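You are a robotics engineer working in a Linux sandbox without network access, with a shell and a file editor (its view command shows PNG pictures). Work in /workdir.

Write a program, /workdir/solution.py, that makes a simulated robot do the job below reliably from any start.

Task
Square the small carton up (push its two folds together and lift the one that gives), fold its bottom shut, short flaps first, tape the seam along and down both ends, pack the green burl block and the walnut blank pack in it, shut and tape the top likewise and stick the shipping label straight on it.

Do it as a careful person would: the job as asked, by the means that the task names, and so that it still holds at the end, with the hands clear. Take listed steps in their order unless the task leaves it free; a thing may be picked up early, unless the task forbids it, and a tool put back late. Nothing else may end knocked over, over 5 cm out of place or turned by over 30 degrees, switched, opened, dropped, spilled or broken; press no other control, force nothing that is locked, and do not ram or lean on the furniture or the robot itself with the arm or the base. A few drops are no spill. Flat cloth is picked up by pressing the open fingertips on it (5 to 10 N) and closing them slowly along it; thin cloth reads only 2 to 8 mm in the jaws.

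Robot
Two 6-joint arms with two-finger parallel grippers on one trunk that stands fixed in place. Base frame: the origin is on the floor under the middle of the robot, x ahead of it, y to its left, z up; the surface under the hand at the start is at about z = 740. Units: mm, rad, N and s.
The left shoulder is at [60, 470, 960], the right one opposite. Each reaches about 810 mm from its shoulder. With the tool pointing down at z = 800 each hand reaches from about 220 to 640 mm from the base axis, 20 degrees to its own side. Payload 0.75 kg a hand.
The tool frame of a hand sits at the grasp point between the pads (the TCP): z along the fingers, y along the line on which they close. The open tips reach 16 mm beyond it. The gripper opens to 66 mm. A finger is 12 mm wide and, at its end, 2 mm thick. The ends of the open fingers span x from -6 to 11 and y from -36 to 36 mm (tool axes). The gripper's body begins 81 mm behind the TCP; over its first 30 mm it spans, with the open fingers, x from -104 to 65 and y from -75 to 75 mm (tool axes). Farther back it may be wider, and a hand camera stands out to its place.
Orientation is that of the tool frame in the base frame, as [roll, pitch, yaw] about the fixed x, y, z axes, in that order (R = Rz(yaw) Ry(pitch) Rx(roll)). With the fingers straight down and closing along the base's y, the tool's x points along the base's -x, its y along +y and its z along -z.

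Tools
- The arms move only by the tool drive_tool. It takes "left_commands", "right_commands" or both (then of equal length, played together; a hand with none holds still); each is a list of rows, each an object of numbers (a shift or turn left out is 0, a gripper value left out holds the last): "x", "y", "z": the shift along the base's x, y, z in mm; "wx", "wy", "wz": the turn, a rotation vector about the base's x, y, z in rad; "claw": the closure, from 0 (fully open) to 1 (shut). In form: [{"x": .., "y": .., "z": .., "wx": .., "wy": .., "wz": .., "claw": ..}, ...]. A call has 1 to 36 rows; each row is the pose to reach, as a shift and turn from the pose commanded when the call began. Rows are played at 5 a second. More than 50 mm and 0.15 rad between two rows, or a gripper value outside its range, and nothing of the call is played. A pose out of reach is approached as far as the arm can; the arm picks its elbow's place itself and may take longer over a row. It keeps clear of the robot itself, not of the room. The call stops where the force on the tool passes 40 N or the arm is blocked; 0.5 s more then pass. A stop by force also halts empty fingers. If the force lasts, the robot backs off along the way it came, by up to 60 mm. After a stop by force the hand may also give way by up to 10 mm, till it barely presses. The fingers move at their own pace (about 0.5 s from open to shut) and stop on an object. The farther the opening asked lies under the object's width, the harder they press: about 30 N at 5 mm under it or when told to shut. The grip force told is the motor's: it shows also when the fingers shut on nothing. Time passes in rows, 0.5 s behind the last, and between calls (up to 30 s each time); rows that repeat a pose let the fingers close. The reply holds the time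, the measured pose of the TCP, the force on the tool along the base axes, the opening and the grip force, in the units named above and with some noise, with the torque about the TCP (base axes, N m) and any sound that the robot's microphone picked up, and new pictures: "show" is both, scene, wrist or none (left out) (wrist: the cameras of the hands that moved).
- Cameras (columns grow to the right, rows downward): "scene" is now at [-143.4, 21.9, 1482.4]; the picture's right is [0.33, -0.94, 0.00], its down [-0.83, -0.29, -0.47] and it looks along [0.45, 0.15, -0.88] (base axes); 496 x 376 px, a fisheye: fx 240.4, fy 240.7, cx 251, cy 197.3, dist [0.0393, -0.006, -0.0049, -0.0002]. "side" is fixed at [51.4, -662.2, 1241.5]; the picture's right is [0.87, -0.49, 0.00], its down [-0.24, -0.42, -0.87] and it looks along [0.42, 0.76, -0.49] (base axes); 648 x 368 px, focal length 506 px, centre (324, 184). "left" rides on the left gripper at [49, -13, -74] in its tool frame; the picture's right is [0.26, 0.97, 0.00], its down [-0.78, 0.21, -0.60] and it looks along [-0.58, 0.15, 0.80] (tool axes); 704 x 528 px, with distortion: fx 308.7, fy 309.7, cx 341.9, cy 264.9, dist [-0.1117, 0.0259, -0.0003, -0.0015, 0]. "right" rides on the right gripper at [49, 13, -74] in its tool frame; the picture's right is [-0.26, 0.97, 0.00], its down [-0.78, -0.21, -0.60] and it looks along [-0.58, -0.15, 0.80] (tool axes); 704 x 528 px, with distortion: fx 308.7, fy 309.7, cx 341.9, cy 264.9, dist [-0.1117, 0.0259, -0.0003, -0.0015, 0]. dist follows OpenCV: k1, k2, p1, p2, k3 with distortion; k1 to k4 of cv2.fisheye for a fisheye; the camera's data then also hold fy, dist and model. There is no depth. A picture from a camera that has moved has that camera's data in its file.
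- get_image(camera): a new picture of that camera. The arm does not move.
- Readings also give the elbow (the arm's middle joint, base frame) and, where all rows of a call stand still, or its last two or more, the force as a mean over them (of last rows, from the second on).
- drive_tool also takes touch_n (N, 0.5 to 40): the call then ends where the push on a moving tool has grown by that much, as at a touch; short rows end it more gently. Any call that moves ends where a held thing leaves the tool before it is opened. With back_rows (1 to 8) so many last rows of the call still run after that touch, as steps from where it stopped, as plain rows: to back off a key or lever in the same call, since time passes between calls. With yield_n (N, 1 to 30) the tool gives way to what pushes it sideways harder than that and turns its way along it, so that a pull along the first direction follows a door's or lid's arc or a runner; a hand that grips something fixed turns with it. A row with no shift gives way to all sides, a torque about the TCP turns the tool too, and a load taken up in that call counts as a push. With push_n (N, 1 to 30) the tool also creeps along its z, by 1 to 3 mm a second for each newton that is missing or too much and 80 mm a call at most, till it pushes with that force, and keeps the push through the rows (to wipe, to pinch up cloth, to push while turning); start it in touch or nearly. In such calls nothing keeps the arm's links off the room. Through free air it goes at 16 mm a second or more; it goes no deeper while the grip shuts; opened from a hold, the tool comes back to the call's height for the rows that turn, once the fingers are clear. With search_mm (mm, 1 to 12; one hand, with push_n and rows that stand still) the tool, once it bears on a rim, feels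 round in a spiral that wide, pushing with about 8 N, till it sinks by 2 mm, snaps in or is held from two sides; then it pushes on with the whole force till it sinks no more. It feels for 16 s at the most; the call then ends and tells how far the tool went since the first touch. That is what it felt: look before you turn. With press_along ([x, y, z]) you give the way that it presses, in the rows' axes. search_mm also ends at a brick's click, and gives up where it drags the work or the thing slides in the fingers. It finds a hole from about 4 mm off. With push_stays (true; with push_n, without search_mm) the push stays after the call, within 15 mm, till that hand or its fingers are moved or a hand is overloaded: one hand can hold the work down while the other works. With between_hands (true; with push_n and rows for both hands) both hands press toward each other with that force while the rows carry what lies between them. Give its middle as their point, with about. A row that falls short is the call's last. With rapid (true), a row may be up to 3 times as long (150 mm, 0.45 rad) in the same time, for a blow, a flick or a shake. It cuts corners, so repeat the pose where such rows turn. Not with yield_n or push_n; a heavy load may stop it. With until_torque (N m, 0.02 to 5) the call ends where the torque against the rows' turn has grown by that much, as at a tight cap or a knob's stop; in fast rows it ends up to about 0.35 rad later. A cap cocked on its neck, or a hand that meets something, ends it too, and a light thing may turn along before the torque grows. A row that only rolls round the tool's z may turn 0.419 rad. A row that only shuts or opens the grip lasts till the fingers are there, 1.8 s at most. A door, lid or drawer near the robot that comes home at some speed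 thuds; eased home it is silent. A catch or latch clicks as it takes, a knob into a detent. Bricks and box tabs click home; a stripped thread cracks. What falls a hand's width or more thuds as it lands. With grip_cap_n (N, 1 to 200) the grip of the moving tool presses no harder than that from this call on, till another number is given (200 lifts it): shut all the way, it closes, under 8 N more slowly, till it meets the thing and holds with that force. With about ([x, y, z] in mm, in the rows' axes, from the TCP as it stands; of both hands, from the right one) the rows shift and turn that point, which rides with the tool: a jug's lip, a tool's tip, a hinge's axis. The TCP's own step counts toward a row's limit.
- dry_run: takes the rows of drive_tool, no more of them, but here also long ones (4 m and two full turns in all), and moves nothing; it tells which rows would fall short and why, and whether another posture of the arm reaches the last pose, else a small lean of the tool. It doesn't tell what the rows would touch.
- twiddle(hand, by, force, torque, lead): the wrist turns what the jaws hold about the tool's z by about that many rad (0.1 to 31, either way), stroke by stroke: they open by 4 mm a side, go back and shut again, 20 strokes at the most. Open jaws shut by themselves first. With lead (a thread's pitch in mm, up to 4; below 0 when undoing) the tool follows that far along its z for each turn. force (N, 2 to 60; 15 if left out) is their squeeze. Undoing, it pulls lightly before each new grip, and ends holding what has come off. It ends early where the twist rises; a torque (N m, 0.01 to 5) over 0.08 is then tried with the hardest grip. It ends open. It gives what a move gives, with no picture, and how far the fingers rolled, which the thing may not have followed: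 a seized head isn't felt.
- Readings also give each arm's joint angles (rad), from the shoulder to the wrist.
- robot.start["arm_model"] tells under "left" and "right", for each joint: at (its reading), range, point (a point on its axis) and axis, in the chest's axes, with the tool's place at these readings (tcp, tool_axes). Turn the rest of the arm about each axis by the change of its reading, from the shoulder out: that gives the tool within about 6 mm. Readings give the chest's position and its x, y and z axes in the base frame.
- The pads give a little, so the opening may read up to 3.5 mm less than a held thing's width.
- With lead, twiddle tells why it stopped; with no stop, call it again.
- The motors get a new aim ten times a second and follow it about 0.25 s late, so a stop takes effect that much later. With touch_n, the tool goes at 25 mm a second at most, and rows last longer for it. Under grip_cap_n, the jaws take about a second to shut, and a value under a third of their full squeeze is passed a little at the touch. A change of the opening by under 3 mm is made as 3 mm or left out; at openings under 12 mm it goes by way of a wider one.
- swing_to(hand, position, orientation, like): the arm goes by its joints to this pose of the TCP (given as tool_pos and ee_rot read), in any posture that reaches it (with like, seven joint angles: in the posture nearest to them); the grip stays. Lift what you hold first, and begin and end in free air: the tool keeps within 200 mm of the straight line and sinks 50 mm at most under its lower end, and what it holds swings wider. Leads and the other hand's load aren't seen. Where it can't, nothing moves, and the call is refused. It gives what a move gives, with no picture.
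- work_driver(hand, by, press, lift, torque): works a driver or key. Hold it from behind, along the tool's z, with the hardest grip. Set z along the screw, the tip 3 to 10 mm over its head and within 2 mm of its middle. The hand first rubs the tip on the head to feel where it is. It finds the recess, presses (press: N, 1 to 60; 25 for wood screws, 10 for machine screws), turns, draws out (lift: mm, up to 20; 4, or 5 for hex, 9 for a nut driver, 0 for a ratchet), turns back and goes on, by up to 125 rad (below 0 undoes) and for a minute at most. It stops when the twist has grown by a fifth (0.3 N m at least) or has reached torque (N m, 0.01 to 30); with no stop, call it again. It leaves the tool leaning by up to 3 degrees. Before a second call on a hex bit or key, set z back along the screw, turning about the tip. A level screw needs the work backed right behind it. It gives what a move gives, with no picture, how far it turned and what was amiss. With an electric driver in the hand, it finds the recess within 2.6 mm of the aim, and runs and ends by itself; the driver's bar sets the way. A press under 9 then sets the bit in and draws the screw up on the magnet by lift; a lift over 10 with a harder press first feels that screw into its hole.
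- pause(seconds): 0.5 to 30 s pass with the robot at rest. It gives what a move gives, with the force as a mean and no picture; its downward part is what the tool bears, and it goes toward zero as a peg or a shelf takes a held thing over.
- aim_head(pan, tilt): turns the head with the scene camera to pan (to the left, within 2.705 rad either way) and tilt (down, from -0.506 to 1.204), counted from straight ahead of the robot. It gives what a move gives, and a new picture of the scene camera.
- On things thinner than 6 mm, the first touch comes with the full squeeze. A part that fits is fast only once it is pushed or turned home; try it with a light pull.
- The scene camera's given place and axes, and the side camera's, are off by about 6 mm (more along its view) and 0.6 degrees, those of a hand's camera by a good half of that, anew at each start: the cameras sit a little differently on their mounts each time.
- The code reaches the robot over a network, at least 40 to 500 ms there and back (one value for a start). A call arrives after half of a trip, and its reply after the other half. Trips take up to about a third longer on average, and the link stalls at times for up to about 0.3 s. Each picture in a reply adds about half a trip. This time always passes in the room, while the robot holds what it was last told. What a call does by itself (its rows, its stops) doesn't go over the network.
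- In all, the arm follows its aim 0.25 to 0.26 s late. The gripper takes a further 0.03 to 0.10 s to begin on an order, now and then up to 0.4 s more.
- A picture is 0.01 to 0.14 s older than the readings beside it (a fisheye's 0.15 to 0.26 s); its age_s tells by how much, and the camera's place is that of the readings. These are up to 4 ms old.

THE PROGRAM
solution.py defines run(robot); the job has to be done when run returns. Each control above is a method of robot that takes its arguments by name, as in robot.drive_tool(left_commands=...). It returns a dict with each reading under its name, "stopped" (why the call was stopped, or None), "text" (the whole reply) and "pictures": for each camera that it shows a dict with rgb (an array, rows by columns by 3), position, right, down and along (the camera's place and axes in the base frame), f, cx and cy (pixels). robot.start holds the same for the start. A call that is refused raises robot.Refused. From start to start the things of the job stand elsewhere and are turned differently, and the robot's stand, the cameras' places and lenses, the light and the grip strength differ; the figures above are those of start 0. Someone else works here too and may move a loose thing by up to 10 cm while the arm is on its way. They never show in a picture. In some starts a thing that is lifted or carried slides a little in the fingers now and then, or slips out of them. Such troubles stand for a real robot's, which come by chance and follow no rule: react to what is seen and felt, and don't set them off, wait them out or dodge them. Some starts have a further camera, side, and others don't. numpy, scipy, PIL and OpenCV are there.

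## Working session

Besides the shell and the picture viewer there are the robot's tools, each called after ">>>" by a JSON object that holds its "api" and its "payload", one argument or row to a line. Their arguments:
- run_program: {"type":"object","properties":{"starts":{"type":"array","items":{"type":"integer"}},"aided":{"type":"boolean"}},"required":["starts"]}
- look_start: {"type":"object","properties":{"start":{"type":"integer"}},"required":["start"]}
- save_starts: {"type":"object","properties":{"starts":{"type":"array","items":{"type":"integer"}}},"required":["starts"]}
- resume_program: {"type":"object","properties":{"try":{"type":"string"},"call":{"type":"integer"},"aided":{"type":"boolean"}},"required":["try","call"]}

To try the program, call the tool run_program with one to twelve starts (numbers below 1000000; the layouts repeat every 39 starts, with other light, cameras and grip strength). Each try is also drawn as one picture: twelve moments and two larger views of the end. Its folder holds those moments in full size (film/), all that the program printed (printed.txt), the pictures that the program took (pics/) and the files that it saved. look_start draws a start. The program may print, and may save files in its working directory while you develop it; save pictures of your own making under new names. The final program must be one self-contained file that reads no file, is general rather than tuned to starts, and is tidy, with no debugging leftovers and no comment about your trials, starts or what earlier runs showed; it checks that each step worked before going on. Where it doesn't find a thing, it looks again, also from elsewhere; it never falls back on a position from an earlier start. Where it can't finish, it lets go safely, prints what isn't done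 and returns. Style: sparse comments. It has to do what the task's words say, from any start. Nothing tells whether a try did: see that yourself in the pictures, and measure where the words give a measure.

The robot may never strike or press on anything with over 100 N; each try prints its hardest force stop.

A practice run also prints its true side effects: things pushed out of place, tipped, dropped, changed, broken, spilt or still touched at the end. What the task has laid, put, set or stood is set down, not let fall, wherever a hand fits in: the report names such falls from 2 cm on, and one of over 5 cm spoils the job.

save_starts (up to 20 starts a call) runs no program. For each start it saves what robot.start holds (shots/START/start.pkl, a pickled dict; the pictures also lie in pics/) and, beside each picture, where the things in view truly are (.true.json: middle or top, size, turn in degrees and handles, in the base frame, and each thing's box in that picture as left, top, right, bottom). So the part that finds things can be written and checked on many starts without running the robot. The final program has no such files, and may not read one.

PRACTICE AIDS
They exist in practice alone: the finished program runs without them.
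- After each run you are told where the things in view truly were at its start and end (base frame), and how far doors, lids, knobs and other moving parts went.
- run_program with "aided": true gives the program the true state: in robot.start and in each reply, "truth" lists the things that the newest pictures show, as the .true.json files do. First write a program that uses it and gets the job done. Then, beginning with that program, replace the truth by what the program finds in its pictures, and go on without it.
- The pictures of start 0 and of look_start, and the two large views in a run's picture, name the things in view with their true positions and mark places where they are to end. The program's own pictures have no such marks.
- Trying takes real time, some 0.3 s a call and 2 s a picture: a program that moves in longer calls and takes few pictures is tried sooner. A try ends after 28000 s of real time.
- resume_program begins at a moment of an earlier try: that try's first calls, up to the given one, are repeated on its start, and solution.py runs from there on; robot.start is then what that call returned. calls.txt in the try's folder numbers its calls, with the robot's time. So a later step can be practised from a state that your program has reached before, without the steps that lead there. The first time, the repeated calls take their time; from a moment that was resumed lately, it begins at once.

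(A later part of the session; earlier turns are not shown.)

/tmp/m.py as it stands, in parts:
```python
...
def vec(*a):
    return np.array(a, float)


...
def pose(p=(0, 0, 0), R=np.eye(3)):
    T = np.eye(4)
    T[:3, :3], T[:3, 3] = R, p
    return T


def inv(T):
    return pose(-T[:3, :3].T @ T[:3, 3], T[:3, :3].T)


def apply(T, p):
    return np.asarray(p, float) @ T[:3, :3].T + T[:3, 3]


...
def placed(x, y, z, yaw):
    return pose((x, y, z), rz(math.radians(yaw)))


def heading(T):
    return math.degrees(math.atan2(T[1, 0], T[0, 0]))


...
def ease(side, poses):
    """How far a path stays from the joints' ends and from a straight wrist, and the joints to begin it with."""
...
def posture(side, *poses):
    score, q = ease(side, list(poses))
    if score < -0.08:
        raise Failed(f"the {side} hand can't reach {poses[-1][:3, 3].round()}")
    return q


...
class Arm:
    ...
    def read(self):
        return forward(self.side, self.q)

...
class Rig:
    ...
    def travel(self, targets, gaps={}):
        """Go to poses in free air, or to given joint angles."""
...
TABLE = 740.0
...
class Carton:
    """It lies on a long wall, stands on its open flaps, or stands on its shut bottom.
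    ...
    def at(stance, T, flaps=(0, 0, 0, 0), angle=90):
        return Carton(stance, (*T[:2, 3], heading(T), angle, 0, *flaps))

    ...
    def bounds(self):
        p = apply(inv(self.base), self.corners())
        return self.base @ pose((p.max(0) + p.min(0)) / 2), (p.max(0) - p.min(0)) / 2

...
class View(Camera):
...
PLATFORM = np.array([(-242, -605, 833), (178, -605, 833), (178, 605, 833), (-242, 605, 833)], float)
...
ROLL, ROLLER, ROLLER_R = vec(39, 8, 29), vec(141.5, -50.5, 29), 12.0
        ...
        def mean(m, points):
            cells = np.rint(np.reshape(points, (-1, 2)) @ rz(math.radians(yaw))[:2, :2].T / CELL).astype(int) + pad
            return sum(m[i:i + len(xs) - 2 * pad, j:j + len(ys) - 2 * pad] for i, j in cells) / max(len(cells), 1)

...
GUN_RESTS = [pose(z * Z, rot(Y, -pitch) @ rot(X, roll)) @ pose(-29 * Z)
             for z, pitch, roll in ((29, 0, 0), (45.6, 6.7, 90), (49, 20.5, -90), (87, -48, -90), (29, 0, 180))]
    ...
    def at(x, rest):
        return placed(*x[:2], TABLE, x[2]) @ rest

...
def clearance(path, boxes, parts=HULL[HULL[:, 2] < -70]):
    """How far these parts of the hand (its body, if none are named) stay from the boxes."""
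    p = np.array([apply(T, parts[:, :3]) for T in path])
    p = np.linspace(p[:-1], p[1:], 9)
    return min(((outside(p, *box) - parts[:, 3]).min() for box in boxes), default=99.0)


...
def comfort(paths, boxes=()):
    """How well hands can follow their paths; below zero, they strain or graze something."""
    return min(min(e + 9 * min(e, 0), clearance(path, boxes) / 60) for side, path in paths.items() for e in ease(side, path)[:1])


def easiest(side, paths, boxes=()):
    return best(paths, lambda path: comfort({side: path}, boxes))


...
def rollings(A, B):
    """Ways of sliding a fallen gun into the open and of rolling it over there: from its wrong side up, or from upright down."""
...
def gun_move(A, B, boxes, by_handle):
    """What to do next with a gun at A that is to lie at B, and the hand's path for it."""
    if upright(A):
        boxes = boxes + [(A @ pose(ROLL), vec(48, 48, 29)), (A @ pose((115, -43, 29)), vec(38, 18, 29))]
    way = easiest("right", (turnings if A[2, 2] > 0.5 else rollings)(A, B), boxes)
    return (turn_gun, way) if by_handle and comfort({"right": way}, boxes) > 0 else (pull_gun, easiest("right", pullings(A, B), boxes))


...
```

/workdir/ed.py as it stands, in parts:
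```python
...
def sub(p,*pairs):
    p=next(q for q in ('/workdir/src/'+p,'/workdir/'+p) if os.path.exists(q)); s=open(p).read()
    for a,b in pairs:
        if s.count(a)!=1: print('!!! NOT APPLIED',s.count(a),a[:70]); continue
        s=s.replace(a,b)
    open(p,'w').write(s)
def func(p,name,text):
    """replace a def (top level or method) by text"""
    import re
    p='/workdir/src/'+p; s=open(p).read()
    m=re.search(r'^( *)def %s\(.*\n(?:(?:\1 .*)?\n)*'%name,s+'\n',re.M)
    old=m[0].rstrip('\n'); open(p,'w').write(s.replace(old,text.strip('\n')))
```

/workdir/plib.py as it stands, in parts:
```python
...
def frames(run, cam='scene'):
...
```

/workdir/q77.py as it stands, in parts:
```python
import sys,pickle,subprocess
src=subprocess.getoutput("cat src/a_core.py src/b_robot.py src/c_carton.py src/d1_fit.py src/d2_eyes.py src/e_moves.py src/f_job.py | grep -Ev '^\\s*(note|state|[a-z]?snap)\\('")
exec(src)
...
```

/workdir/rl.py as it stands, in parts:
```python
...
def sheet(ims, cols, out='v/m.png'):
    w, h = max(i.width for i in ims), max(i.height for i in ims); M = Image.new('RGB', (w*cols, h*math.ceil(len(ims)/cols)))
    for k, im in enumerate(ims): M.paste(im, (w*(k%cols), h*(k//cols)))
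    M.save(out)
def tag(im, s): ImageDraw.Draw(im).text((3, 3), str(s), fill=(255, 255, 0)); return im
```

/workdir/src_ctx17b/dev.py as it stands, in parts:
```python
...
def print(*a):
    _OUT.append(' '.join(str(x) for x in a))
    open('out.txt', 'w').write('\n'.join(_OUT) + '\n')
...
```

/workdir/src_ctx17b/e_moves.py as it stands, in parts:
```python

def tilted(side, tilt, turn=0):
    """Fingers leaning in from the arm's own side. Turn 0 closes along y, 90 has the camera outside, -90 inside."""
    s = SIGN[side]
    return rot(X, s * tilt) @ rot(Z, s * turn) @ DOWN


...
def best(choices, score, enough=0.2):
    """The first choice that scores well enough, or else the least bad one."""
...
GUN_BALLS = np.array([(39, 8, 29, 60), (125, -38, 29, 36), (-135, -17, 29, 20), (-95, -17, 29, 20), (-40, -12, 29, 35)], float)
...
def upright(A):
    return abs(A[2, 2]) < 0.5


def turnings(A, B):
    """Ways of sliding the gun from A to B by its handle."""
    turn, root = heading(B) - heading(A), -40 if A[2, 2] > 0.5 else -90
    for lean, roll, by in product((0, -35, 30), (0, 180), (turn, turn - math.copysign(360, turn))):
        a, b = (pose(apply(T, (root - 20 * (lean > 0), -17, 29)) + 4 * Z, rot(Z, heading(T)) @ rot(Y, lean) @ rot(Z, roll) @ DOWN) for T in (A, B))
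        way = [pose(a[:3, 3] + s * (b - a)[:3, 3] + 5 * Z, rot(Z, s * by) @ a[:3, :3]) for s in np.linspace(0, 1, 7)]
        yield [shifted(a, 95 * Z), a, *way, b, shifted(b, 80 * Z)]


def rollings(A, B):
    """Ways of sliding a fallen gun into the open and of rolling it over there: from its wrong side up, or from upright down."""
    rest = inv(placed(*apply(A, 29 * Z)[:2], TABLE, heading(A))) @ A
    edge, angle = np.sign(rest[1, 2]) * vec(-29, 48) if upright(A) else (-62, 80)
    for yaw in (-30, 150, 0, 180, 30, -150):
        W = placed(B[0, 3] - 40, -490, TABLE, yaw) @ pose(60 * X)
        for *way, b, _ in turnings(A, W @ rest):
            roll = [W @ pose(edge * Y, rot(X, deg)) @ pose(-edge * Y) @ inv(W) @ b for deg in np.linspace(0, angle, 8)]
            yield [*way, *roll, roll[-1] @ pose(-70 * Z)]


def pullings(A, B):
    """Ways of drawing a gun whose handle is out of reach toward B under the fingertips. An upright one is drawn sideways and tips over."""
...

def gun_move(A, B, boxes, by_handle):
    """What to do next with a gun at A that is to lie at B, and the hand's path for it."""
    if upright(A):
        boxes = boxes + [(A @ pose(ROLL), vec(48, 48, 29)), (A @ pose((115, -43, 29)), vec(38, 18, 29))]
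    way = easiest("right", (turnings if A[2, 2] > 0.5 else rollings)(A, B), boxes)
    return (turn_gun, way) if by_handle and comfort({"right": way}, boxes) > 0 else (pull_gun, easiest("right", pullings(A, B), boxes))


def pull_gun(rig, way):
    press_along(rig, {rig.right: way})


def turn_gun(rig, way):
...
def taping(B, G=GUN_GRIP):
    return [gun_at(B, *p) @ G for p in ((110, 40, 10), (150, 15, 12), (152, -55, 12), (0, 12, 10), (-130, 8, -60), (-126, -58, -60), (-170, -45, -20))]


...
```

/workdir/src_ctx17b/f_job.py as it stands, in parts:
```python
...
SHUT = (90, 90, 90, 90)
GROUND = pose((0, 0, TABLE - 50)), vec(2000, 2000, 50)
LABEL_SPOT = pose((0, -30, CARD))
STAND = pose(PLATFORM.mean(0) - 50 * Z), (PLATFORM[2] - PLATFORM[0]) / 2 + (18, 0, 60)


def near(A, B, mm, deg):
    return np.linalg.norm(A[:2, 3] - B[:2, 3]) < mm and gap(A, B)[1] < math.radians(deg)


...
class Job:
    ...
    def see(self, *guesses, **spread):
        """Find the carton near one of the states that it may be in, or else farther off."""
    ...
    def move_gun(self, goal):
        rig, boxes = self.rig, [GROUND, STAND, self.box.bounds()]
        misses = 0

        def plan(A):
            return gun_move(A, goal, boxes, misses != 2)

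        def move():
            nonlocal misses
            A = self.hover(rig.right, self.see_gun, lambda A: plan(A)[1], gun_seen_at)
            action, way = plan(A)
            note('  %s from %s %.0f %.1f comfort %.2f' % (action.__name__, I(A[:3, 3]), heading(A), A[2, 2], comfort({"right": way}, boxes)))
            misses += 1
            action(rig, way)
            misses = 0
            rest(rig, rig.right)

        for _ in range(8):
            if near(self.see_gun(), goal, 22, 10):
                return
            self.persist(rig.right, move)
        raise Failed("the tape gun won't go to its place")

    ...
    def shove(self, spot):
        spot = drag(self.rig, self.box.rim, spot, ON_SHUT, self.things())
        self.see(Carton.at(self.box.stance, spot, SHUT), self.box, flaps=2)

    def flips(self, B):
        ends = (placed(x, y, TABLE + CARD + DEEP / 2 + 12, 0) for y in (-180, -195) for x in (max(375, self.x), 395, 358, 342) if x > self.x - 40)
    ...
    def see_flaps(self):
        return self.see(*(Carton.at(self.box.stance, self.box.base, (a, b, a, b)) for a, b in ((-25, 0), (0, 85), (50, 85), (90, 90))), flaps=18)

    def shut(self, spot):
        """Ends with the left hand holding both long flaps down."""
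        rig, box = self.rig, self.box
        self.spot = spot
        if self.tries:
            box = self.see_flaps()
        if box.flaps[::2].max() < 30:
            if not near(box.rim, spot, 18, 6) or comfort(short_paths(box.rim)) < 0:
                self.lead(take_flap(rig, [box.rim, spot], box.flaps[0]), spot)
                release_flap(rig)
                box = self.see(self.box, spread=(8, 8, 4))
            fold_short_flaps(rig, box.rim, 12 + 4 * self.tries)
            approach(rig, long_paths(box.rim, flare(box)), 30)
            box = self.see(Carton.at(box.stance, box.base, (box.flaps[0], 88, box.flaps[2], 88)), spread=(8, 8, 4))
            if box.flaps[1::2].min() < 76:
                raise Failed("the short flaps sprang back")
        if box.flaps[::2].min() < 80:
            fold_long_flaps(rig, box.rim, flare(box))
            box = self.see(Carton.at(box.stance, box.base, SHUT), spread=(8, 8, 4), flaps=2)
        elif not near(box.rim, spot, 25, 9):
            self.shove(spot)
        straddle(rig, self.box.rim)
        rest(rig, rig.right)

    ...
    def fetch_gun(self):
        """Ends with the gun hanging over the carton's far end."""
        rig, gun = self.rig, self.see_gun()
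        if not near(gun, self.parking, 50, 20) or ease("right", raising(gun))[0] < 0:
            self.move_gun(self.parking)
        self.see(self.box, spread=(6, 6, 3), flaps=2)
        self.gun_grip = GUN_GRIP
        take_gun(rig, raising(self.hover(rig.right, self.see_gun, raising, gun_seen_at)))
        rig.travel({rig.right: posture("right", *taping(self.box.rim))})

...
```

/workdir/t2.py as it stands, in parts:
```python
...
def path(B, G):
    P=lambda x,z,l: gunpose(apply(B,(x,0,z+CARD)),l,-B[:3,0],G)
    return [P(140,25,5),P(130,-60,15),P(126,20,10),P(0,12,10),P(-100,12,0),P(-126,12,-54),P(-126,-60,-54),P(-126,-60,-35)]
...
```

```bash
cd /workdir; cat > sum.sh <<'E'
#!/bin/bash
# sum.sh RUN: notable events per start
cd /workdir; for d in runs/$1*; do echo -n "-- ${d#runs/}: "; grep -E '^== |EXC|FAILED|retry|  tape|  label|not seen|STOPPED|thud' $d/out.txt | grep -Ev 'tape (seam 1.00 near|far) 1.00|STOPPED.*held thing' | sed -E 's/^== ([0-9]+) .*/#\1/; s/stopped in row [0-9]+ //; s/^ +//' | cut -c1-${2:-70} | tr '\n' ';' | sed -E 's/(#[0-9]+;)+(#[0-9]+;|==)/\2/g'; echo; done
E
chmod +x sum.sh; ./sum.sh 096
```

```text
-- 096_start1018: #10;label [-4 2] 0.0;== END t=909 ?;
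-- 096_start1019: #5;tape seam 0.02 near 0.00;FAILED: the tape doesn't cover the seam and both ends;tape seam 0.02 near 0.00;#7;FAILED: the block isn't in the hand;retry: the block isn't in the hand;[398] STOPPED (left hand): the arm was blocked (hand on the other a;FAILED: (left hand): the arm was blocked (hand on the other arm); the ;#9;[447] heard: thud;retry: the right hand lost what it held;retry: the tape gun isn't in the hand;retry: the tape gun isn't in the hand;retry: the tape gun isn't in the hand;retry: the tape gun isn't in the hand;retry: the tape gun won't go to its place;retry: the tape gun isn't in the hand;retry: the tape gun isn't in the hand;retry: the tape gun isn't in the hand;retry: the tape gun isn't in the hand;retry: the tape gun isn't in the hand;retry: the tape gun isn't in the hand;retry: the tape gun isn't in the hand;retry: the tape gun isn't in the hand;retry: the tape gun won't go to its place;retry: the tape gun isn't in the hand;retry: the tape gun isn't in the hand;retry: the tape gun isn't in the hand;retry: the tape gun isn't in the hand;retry: the tape gun isn't in the hand;retry: the tape gun isn't in the hand;retry: the tape gun isn't in the hand;retry: the tape gun isn't in the hand;retry: the tape gun won't go to its place;FAILED: the tape gun won't go to its place;retry: the tape gun isn't in the hand;retry: the tape gun isn't in the hand;retry: the tape gun isn't in the hand;retry: the tape gun isn't in the hand;#10;label [-4 0] -0.0;== END t=2528 ?;
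-- 096_start1020: #7;retry: the left hand lost what it held;#10;label [-9 -1] 1.8;== END t=952 ?;
-- 096_start1022: #9;[303] heard: thud;retry: the right hand lost what it held;retry: the right hand can't reach [195. -29. 983.];FAILED: the right hand can't reach [195. -29. 983.];retry: the right hand can't reach [190. -29. 983.];FAILED: the right hand can't reach [190. -29. 983.];retry: the right hand lost what it held;retry: the right hand can't reach [195. -28. 984.];FAILED: the right hand can't reach [195. -28. 984.];[417] heard: thud;retry: the right hand can't reach [195. -28. 983.];FAILED: the right hand can't reach [195. -28. 983.];retry: the right hand can't reach [195. -27. 983.];FAILED: the right hand can't reach [195. -27. 983.];EXC Failed("the right hand can't reach [195. -27. 983.]") [('tape', 21;
-- 096_start1023: #5;[218] STOPPED (right hand): the arm was blocked; the commanded pos;FAILED: (right hand): the arm was blocked; the commanded pose is now t;tape seam 0.10 near 0.00;retry: the right hand lost what it held;tape seam 0.79 near 1.00;FAILED: the tape doesn't cover the seam and both ends;tape seam 0.81 near 1.00;#10;label [-2 -6] -0.2;== END t=1130 ?;
-- 096_start1025: #2;[104] STOPPED (right hand): the arm was blocked (hand on something;FAILED: (right hand): the arm was blocked (hand on something outside);;#10;label [-4 0] -0.0;== END t=946 ?;
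-- 096_start1026: #10;label [-3 -3] 0.9;== END t=912 ?;
-- 096_start1028: #10;label [-6 1] 1.1;== END t=808 ?;
-- 096_start1029: #10;label [-4 3] 0.1;== END t=884 ?;
-- 096_start1030: #10;label [1 2] 1.8;== END t=838 ?;
-- 096_start1037: #7;retry: the block isn't in the hand;#10;label [-2 2] 0.1;== END t=802 ?;
-- 096_start1053: #5;tape seam 0.90 near 0.00;FAILED: the tape doesn't cover the seam and both ends;tape seam 0.90 near 0.00;#9;[411] heard: thud;FAILED: the right hand lost what it held;#10;label [-5 -3] 0.9;== END t=1179 ?;
```

```bash
cd /workdir && sed -n '/== 8/,$p' runs/096_start1022/out.txt | grep -v "slack" | cut -c1-130 | head -36
```

```text
== 8 fold the top shut: call 274 t=611
[278 t636] short140 | L e[8 -5 8] F[10 -11 12] g34 | R e[-3 4 5] F[-14 0 15] g34 ?
[281 t644] see ottom [361 -81 -30 89 0 -37 86 -48 89] 0.75 true ?
[285 t651] long90 | L e[6 3 -1] F[1 0 18] g28 | R e[1 -2 0] F[-2 -4 16] g29 ?
[286 t651] see ottom [360 -87 -32 94 0 91 91 90 90] 0.68 true ?
== 9 tape the top: call 293 t=666
   gun [356 180 18 70 208] 90 0.81 [453 -574] -125
[295 t666] see ottom [362 -90 -34 89 0 92 91 90 90] 0.73 true ?
   gun [356 171 13 73 205] 89 0.82 [452 -573] -125
   gun shows 5124 5022
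  [303] STOPPED stopped in row 8 (right hand): the held thing left the tool; the comma
  [303] heard: thud
  retry: the right hand lost what it held
   gun [319 80 70 105 145] 90 0.80 [519 -292] 172
   gun [319 76 82 106 147] 90 0.80 [519 -292] 172
   gun [322 76 82 106 146] 91 0.80 [519 -292] 172
   gun shows 3838 3549
  turn_gun from [519 -292 740] 172 1.0 comfort 0.30
   gun [355 172 20 68 207] 89 0.82 [449 -579] -124
[322 t725] see ottom [393 -59 -10 87 0 92 91 90 90] 0.74 true ?
   gun [354 172 21 66 206] 89 0.82 [450 -579] -124
   gun shows 5179 5024
  retry: the right hand can't reach [195. -29. 983.]
  FAILED: the right hand can't reach [195. -29. 983.]
   gun [350 160 14 72 202] 89 0.82 [451 -573] -125
[343 t764] see ottom [392 -59 -10 88 0 51 88 52 89] 0.81 true ?
[344 t764] see ottom [392 -59 -10 88 0 51 88 52 89] 0.81 true ?
[348 t777] long90 | L e[-2 -3 -1] F[-3 4 19] g28 | R e[-2 0 -1] F[-6 -5 19] g28 ?
[349 t777] see ottom [387 -60 -10 84 0 90 90 90 90] 0.62 true ?
   gun [350 165 8 70 204] 89 0.82 [451 -573] -125
[358 t795] see ottom [387 -58 -9 85 0 90 90 90 90] 0.74 true ?
   gun [350 174 24 70 205] 89 0.82 [451 -573] -125
   gun shows 5392 5169
  retry: the right hand can't reach [190. -29. 983.]
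  FAILED: the right hand can't reach [190. -29. 983.]
   gun [354 170 7 68 204] 89 0.84 [454 -571] -124
```

```bash
cd /workdir && cat > q80.py <<'E'
from rl import *
import sys
# q80.py RUN cam:n,n,n ... : pictures by call number
ims=[]; run=sys.argv[1]
for a in sys.argv[2:]:
    cam,ns=a.split(':'); F={e['n']:f for f,e,*_ in frames(run,cam)}
    for n in map(int,ns.split(',')):
        k=min(F,key=lambda k:abs(k-n)); im=Image.open(F[k]).convert('RGB')
        ims.append(tag((im.crop((130,120,410,330)) if cam=='scene' else im).resize((480,360),Image.BICUBIC),'%s %d'%(cam,k)))
sheet(ims,3)
E
python3 q80.py 096_start1022 scene:298,306,312
```

```text
(no output)
```

View /workdir/v/m.png

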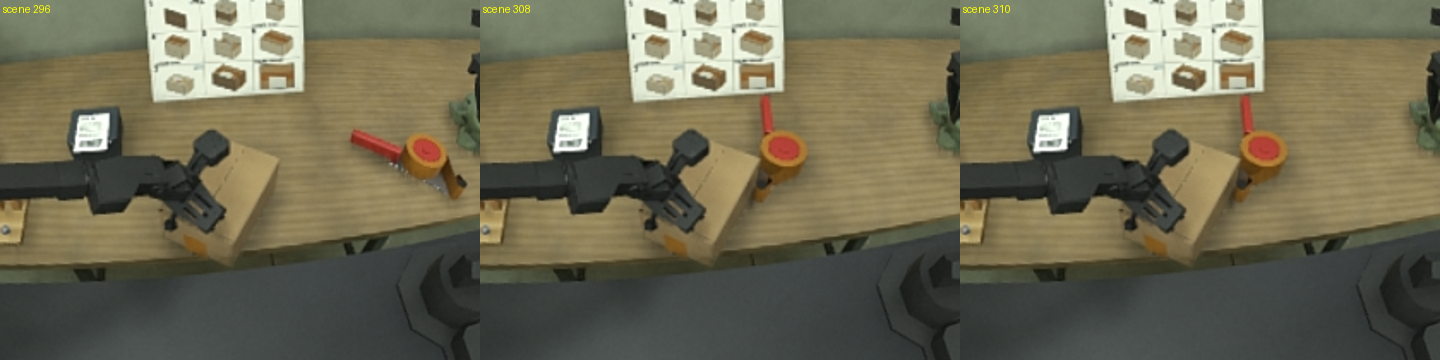

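```bash
cd /workdir && sed -n '/== 9/,/== 10/p' runs/096_start1019/out.txt | grep -E "_gun from|thud|FAILED" | cut -c1-70 | uniq -c | awk '{printf "%s | ", $0} END {print ""}' | sed 's/  */ /g; s/_gun from//g; s/comfort //g' | cut -c1-3500
```

```text
 1 [447] heard: thud | 1 pull [742 -323 789] 153 0.0 0.30 | 1 pull [710 -382 798] 160 -1.0 0.25 | 1 turn [615 -464 798] -160 -1.0 0.16 | 1 pull [396 -611 789] -16 0.0 0.30 | 1 turn [375 -725 789] -16 0.0 0.30 | 1 turn [375 -726 789] -17 0.0 0.30 | 1 pull [376 -727 789] -16 0.0 0.30 | 1 turn [351 -845 789] -13 0.0 0.30 | 1 turn [350 -845 789] -13 0.0 0.30 | 1 pull [351 -846 789] -13 0.0 0.30 | 1 turn [380 -737 798] 3 -1.0 0.30 | 1 pull [404 -614 789] -17 0.0 0.30 | 1 turn [377 -728 789] -19 0.0 0.30 | 1 turn [377 -730 789] -18 0.0 0.30 | 1 pull [376 -729 789] -18 0.0 0.30 | 1 turn [349 -841 789] -18 0.0 0.30 | 1 turn [348 -838 789] -22 0.0 0.30 | 1 pull [347 -837 789] -22 0.0 0.30 | 1 turn [387 -743 798] -1 -1.0 0.30 | 1 pull [401 -616 789] -14 0.0 0.30 | 1 turn [378 -730 789] -16 0.0 0.30 | 1 turn [379 -731 789] -17 0.0 0.30 | 1 pull [378 -730 789] -16 0.0 0.30 | 1 turn [351 -845 789] -18 0.0 0.30 | 1 turn [350 -845 789] -19 0.0 0.30 | 1 pull [347 -843 789] -19 0.0 0.30 | 1 turn [394 -744 798] 10 -1.0 0.30 | 1 pull [396 -611 789] -17 0.0 0.30 | 1 turn [367 -726 789] -18 0.0 0.30 | 1 turn [367 -726 789] -19 0.0 0.30 | 1 pull [367 -726 789] -18 0.0 0.30 | 1 turn [339 -837 789] -20 0.0 0.30 | 1 turn [338 -836 789] -20 0.0 0.30 | 1 pull [338 -836 789] -20 0.0 0.30 | 1 turn [376 -739 798] -6 -1.0 0.30 | 1 pull [404 -615 789] -15 0.0 0.30 | 1 turn [378 -726 789] -20 0.0 0.30 | 1 turn [379 -725 789] -19 0.0 0.30 | 1 pull [379 -725 789] -19 0.0 0.30 | 1 turn [353 -841 789] -16 0.0 0.30 | 1 turn [352 -840 789] -16 0.0 0.30 | 1 pull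 [344 -838 789] -17 0.0 0.30 | 1 turn [387 -754 798] 17 -1.0 0.30 | 1 pull [402 -613 789] -17 0.0 0.30 | 1 FAILED: the tape gun won't go to its place | 1 turn [372 -723 789] -19 0.0 0.30 | 1 turn [373 -723 789] -19 0.0 0.30 | 1 pull [372 -723 789] -20 0.0 0.30 | 1 turn [340 -836 789] -24 0.0 0.30 | 1 turn [337 -835 789] -24 0.0 0.30 | 1 pull [343 -838 789] -23 0.0 0.30 | 1 turn [381 -744 798] 1 -1.0 0.30 | 1 pull [410 -616 789] -16 0.0 0.30 | 1 turn [398 -697 789] -12 0.0 0.28 | 1 turn [409 -408 740] 127 1.0 0.30 | 
```

```bash
cd /workdir && python3 q80.py 096_start1019 scene:452,480,520,700,1000,1080
```

```text
(no output)
```

View /workdir/v/m.png

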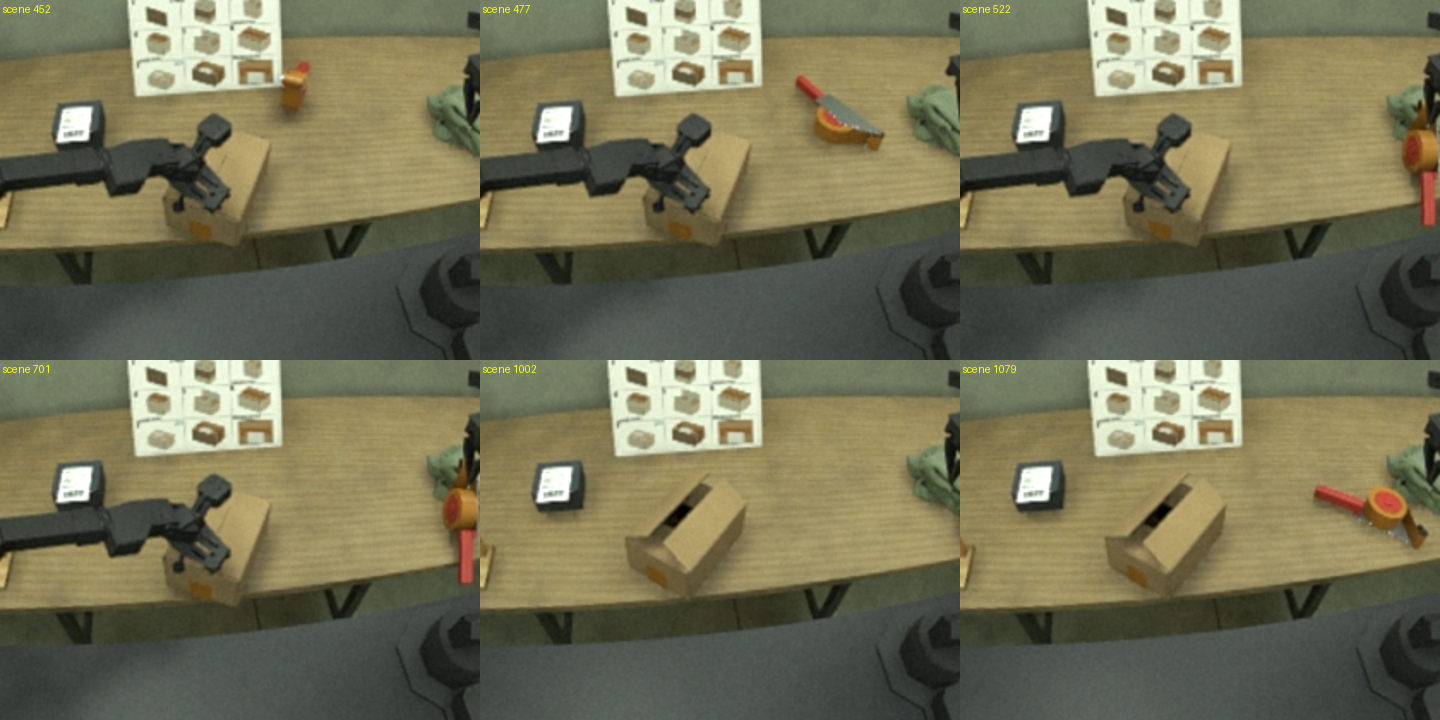

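```bash
cd /workdir && grep -h "spot .* parking" runs/09[56]*/out.txt | sed 's/.*parking//' | sort | uniq -c; grep "spot .* parking" runs/096_start1019/out.txt; cat > /tmp/t.py <<'E'
import sys; sys.path.insert(0,'/workdir')
from plib import *
exec(open('/workdir/src/f_job.py').read().split('class Job')[0])
box=Carton.at('on bottom',placed(420,-80,TABLE,-35),SHUT); boxes=[GROUND,STAND,box.bounds()]
B=placed(450,-570,TABLE,-125)
for x in (396,420,440,460,480,500):
  for y,yaw in ((-611,-16),(-590,-30)):
    A=placed(x,y,TABLE,yaw)@GUN_RESTS[2]
    bx=boxes + [(A @ pose(ROLL), vec(48, 48, 29)), (A @ pose((115, -43, 29)), vec(38, 18, 29))]
    way=easiest("right",rollings(A,B),bx)
    print(x,y,yaw,'%.2f'%comfort({'right':way},bx),'ease %.2f'%ease('right',way)[0],[round(clearance(way,[b])) for b in bx],np.round(way[1][:3,3]),np.round(way[1][:3,2],2),np.round(way[-2][:3,3]))
E
python3 /tmp/t.py
```

```text
      9  [ 450. -570.] -125
      7  [ 480. -570.] -125
      8  [ 480. -600.] -125
  spot [ 374.  -215.9] parking [ 480. -600.] -125
396 -611 -16 0.11 ease 0.30 [46, 46, 93, 7, 18] [ 309. -586.  777.] [ 0.  0. -1.] [ 455. -473.  787.]
396 -590 -30 0.15 ease 0.15 [46, 43, 120, 17, 15] [ 318. -545.  777.] [ 0.  0. -1.] [ 455. -473.  787.]
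420 -611 -16 0.18 ease 0.30 [46, 70, 93, 11, 27] [ 333. -586.  777.] [ 0.  0. -1.] [ 455. -473.  787.]
420 -590 -30 0.17 ease 0.17 [46, 62, 120, 17, 27] [ 342. -545.  777.] [ 0.  0. -1.] [ 455. -473.  787.]
440 -611 -16 0.28 ease 0.30 [46, 63, 202, 17, 34] [ 353. -586.  777.] [ 0.  0. -1.] [ 365. -507.  787.]
440 -590 -30 0.27 ease 0.30 [46, 63, 202, 16, 34] [ 362. -545.  777.] [ 0.  0. -1.] [ 365. -507.  787.]
460 -611 -16 0.30 ease 0.30 [46, 63, 202, 28, 34] [ 373. -586.  777.] [ 0.  0. -1.] [ 365. -507.  787.]
460 -590 -30 0.30 ease 0.30 [46, 63, 202, 27, 34] [ 382. -545.  777.] [ 0.  0. -1.] [ 365. -507.  787.]
480 -611 -16 0.30 ease 0.30 [46, 63, 202, 32, 34] [ 393. -586.  777.] [ 0.  0. -1.] [ 365. -507.  787.]
480 -590 -30 0.30 ease 0.30 [46, 63, 202, 32, 34] [ 402. -545.  777.] [ 0.  0. -1.] [ 365. -507.  787.]
500 -611 -16 0.30 ease 0.30 [46, 63, 202, 32, 34] [ 413. -586.  777.] [ 0.  0. -1.] [ 365. -507.  787.]
500 -590 -30 0.30 ease 0.30 [46, 63, 202, 32, 34] [ 422. -545.  777.] [ 0.  0. -1.] [ 365. -507.  787.]
```

```bash
cd /workdir && cat > /tmp/t.py <<'E'
import sys; sys.path.insert(0,'/workdir')
from plib import *
exec(open('/workdir/src/f_job.py').read().split('class Job')[0])
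box=Carton.at('on bottom',placed(420,-80,TABLE,-35),SHUT); boxes=[GROUND,STAND,box.bounds()]
B=placed(480,-600,TABLE,-125)
for x,y,yaw,r in ((380,-737,3,4),(615,-464,-160,4),(404,-614,-17,2),(377,-728,-19,2)):
    A=placed(x,y,TABLE,yaw)@GUN_RESTS[r]
    act,way=gun_move(A,B,boxes,True)
    E=way[-2]@inv(way[1])@A
    print(act.__name__,np.round(way[1][:3,3]),np.round(way[1][:3,2],2),np.round(apply(E,29*Z)),round(heading(E)),np.round(E[:3,2],2))
E
python3 /tmp/t.py; grep -n "" runs/096_start1019/out.txt | sed -n '/== 9/,/== 10/p' | grep -B1 -A12 "turn_gun from \[615" | cut -c1-110
```

```text
turn_gun [ 289. -725.  773.] [ 0.  0. -1.] [ 452. -589.  806.] -30 [ 0.5  0.8 -0.2]
turn_gun [ 724. -442.  773.] [ 0.5  0.2 -0.9] [ 452. -589.  806.] -30 [ 0.5  0.8 -0.2]
turn_gun [ 318. -588.  777.] [ 0.  0. -1.] [ 411. -420.  794.] 134 [-0.3 -0.6  0.7]
turn_gun [ 292. -699.  777.] [ 0.  0. -1.] [ 469. -560.  794.] -46 [0.3 0.6 0.7]
239:   gun shows 2084 1703
240:  turn_gun from [615 -464 798] -160 -1.0 comfort 0.16
241:   gun [94 226 376 100 94] 94 0.54 [397 -612] -15
242:   gun [94 233 378 94 94] 93 0.55 [397 -611] -15
243:   gun shows 274 31
244:   gun [88 234 380 100 92] 93 0.55 [396 -611] -15
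245:  pull_gun from [396 -611 789] -16 0.0 comfort 0.30
246:     slack -6.0+9.9 F [0 0 1]
247:     slack 2.0+1.7 F [-3 2 15]
248:     slack 3.7+-0.2 F [-2 2 16]
249:   gun [122 208 364 102 108] 94 0.58 [375 -726] -15
250:   gun [128 211 369 101 106] 94 0.57 [375 -726] -15
251:   gun shows 3019 1110
252:   gun [128 214 317 105 106] 90 0.58 [375 -725] -16
```

```bash
cd /workdir && cat > /tmp/e5.py <<'E'
import sys; sys.path.insert(0,'/workdir')
from ed import *
sub('e_moves.py',
('turn, root = heading(B) - heading(A), -40','turn, root = (heading(B) - heading(A) + 180) % 360 - 180, -40'),
('def rollings(A, B):','def rollings(A):'),
('W = placed(B[0, 3] - 40, -490, TABLE, yaw) @ pose(60 * X)','W = placed(490, -480, TABLE, yaw) @ pose(60 * X)'))
func('e_moves.py','gun_move','''
def gun_move(A, B, boxes, by_handle):
    """What to do next with a gun at A that is to lie at B, and the hand's path for it."""
    own = [(A @ pose(ROLL), vec(48, 48, 29)), (A @ pose((115, -43, 29)), vec(38, 18, 29))] if upright(A) else []

    def score(way):
        swept = clearance([T @ inv(way[1]) @ A for T in way[1:-1]], boxes[-1:], GUN_BALLS) - min(clearance([A, A], boxes[-1:], GUN_BALLS), 0)
        return min(comfort({"right": way}, boxes), clearance(way[:2], own) / 60, 0.2 * math.exp(swept / 30))

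    way = best(turnings(A, B) if A[2, 2] > 0.5 else rollings(A), score)
    return (turn_gun, way) if by_handle and score(way) > 0 else (pull_gun, easiest("right", pullings(A, B), boxes))
''')
sub('e_moves.py',('def gun_move(A, B, boxes, by_handle):','def gun_move(A, B, carton, by_handle):'),
('''    own = [(A @ pose(ROLL)''','''    boxes = [GROUND, STAND, carton]
    own = [(A @ pose(ROLL)'''),
('boxes[-1:], GUN_BALLS) - min(clearance([A, A], boxes[-1:],','[carton], GUN_BALLS) - min(clearance([A, A], [carton],'),
('''

def tilted(''','''

GROUND = pose((0, 0, TABLE - 50)), vec(2000, 2000, 50)
STAND = pose(PLATFORM.mean(0) - 50 * Z), (PLATFORM[2] - PLATFORM[0]) / 2 + (18, 0, 60)


def tilted('''))
sub('f_job.py',('''GROUND = pose((0, 0, TABLE - 50)), vec(2000, 2000, 50)
''',''),('''STAND = pose(PLATFORM.mean(0) - 50 * Z), (PLATFORM[2] - PLATFORM[0]) / 2 + (18, 0, 60)
''',''),
('''        rig, boxes = self.rig, [GROUND, STAND, self.box.bounds()]
        misses = 0
''','''        rig, misses = self.rig, 0
'''),('gun_move(A, goal, boxes, misses != 2)','gun_move(A, goal, self.box.bounds(), misses != 2)'),
('comfort({"right": way}, boxes)))','comfort({"right": way}, [GROUND, STAND, self.box.bounds()])))'),
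('''        self.see(Carton.at(self.box.stance, spot, SHUT), self.box, flaps=2)

    def flips''','''        return self.see(Carton.at(self.box.stance, spot, self.box.flaps), self.box, flaps=2 if self.box.flaps.min() > 80 else 10)

    def flips'''),
('''            box = self.see_flaps()
''','''            box = self.see_flaps()
            if box.flaps[::2].min() > 30 and not near(box.rim, spot, 22, 8):
                box = self.shove(spot)
'''),
('''        elif not near(box.rim, spot, 25, 9):
            self.shove(spot)
''',''),
('''            box = self.see(Carton.at(box.stance, box.base, SHUT), spread=(8, 8, 4), flaps=2)''','''            self.see(Carton.at(box.stance, box.base, SHUT), spread=(8, 8, 4), flaps=2)'''),
('''        self.see(self.box, spread=(6, 6, 3), flaps=2)
        self.gun_grip''','''        ready = posture("right", *taping(self.see(self.box, spread=(6, 6, 3), flaps=2).rim))
        self.gun_grip'''),
('rig.travel({rig.right: posture("right", *taping(self.box.rim))})','rig.travel({rig.right: ready})'))
E
python3 /tmp/e5.py; for r in 1019 1023 1053; do echo "=== $r"; sed -n '/== 5/,/== 6/p' runs/096_start$r/out.txt | grep -Ev "gun \[|gun shows|close" | sed -E 's/ true \?//; s/: \? / /; s/ +/ /g' | awk '/FAILED/{n++} n<1{printf "%s;", $0} END{print ""}'; done
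```

```text
=== 1019
== 5 tape the bottom: call 142 t=306;[144 t306] see flaps [360 -144 -27 92 0 90 90 90 90] 0.76;[152 t325] hover g22 e[-2 0 0] F[-3 0 -5] M[5 -1 5]; sight [109 -5 39]; load 0.0 at 0.0; load 0.2 at 5.0; load -0.2 at 10.0; load 0.7 at 15.0; load 1.8 at 20.0; load 4.4 at 14.9; load 4.3 at 17.3; load 4.9 at 20.0;[161 t335] pressed g22 e[3 -3 -6] F[8 -2 -4] M[-49 -61 5]; sight [115 2 -35];[164 t341] edge g22 e[-2 4 -6] F[2 0 -6] M[1 6 7]; sight [107 -3 16]; slack -1.0+19.3 F [4 1 -2]; slack 7.0+16.8 F [5 1 -1]; slack 15.0+10.2 F [5 0 1]; slack 23.0+12.3 F [6 -2 -3]; slack 31.0+13.1 F [6 -1 -2]; slack 39.0+14.2 F [4 -2 -3];[172 t348] on top g22 e[6 -8 -12] F[4 -2 -3] M[-31 -39 -2]; sight None; slack -1.0+17.8 F [11 -4 -4]; slack 7.0+14.5 F [9 -5 -1]; slack 15.0+12.5 F [7 -6 -2]; slack 23.0+12.0 F [8 -5 -1]; slack 31.0+11.2 F [8 -5 -2]; slack 39.0+10.5 F [7 -7 0];[180 t357] half g29 e[20 -24 -5] F[7 -7 0] M[-107 -108 20]; [181] heard: snap; slack -6.0+6.7 F [0 1 17]; slack 0.7+0.2 F [-1 3 19]; slack -1.0+9.3 F [21 -4 -4]; slack 7.0+1.1 F [16 -6 5];[187 t372] near end g35 e[41 -30 4] F[16 -6 5] M[-125 -198 20]; slack -1.0+19.5 F [-1 3 -5]; slack 7.0+20.4 F [0 3 -5]; slack 15.0+20.5 F [0 2 -6]; slack 23.0+21.5 F [0 3 -5]; slack 31.0+20.9 F [0 2 -6]; slack 39.0+21.2 F [0 2 -4];[195 t387] seated g22 e[15 -8 -2] F[0 2 -4] M[27 15 -4];[196 t390] near wall g22 e[19 -5 12] F[1 -2 8] M[-74 -33 -1];[208 t417] see flaps [306 -93 -22 91 0 91 90 89 90] 0.72; tape seam 0.02 near 0.00;
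=== 1023
== 5 tape the bottom: call 168 t=374;[170 t374] see flaps [358 -137 -27 92 0 91 90 90 90] 0.76;[178 t394] hover g22 e[-1 1 0] F[-4 -2 -7] M[1 8 6]; sight [107 -4 23]; load 0.0 at 0.0; load 0.2 at 5.0; load 0.1 at 10.0; load 0.3 at 15.0; load 1.1 at 20.0; load 2.1 at 25.0; load 4.7 at 19.1; load 4.1 at 20.6; load 4.3 at 23.8; load 4.8 at 26.3;[189 t406] pressed g22 e[3 -2 -3] F[8 -2 -3] M[-44 -61 -5]; sight [109 5 -34];[192 t411] edge g22 e[-3 5 -8] F[0 1 -6] M[0 -4 -1]; sight [101 -2 21]; slack -1.0+18.1 F [5 1 -3]; slack 7.0+15.4 F [6 1 -1]; slack 15.0+18.1 F [7 0 -2]; slack 23.0+18.5 F [6 0 -3]; slack 31.0+18.2 F [8 0 -3]; slack 39.0+18.1 F [7 0 -2];[200 t419] on top g22 e[6 -7 -16] F[7 0 -2] M[-28 -48 -1]; sight None; slack -1.0+16.7 F [10 -3 -3]; slack 7.0+13.8 F [10 -4 0]; slack 15.0+13.4 F [10 -3 -1]; slack 23.0+12.2 F [7 -4 -1]; slack 31.0+10.8 F [7 -5 -1]; slack 39.0+11.1 F [8 -5 -1];[208 t428] half g29 e[18 -22 -6] F[8 -5 -1] M[-98 -121 23]; slack -6.0+5.7 F [-1 1 19]; slack -0.3+0.1 F [-4 4 21]; slack -1.0+6.1 F [19 -7 0]; slack 5.1+1.6 F [20 -6 4]; slack 6.7+0.4 F [20 -6 3];[216 t444] near end g31 e[43 -32 4] F[20 -6 3] M[-80 -157 67]; [218] STOPPED stopped in row 11 (right hand): the arm was blocked; the commanded pos; [218] heard: snap;
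=== 1053
== 5 tape the bottom: call 134 t=289;[136 t289] see flaps [352 -122 -26 89 0 90 90 89 90] 0.79;[144 t308] hover g22 e[-1 1 -1] F[-3 0 -6] M[0 5 7]; sight [109 -10 40]; load 0.0 at 0.0; load 0.0 at 5.0; load 0.0 at 10.0; load 0.6 at 15.0; load 1.3 at 20.0; load 2.4 at 25.0; load 4.9 at 18.1;[152 t316] pressed g22 e[0 -1 0] F[1 -4 -6] M[-35 -70 12]; sight [119 -3 -28];[155 t321] edge g22 e[-3 4 -6] F[2 0 -5] M[1 6 0]; sight [108 4 13]; slack -1.0+20.0 F [4 2 -3]; slack 7.0+14.7 F [5 0 -1]; slack 15.0+11.2 F [5 0 1]; slack 23.0+3.8 F [6 0 4]; slack 26.8+0.4 F [4 -1 7];[162 t327] on top g22 e[6 -5 2] F[4 -1 7] M[-15 2 2]; sight [10 -6 9]; slack -1.0+1.6 F [2 1 6]; slack 0.6+-1.1 F [2 1 0];[166 t332] half g22 e[1 -2 0] F[2 1 0] M[16 51 5]; slack -6.0+6.6 F [-4 5 18]; slack 0.6+0.3 F [-4 6 20]; slack -1.0+0.0 F [2 2 0];[172 t346] near end g22 e[1 -2 0] F[2 2 0] M[11 29 4]; slack -1.0+5.9 F [-7 5 -1]; slack 4.9+17.1 F [-2 2 -1]; slack 12.9+25.4 F [-1 2 -2]; slack 20.9+25.8 F [-1 2 -2]; slack 28.9+25.8 F [-1 3 -2]; slack 36.9+26.0 F [0 3 -2];[181 t363] seated g22 e[19 -6 9] F[0 3 -2] M[-12 -13 -2];[182 t366] near wall g23 e[19 -2 25] F[-2 1 9] M[-62 -160 -9];[195 t396] see flaps [349 -120 -25 89 1 90 90 89 90] 0.73; tape seam 0.90 near 0.00;
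```

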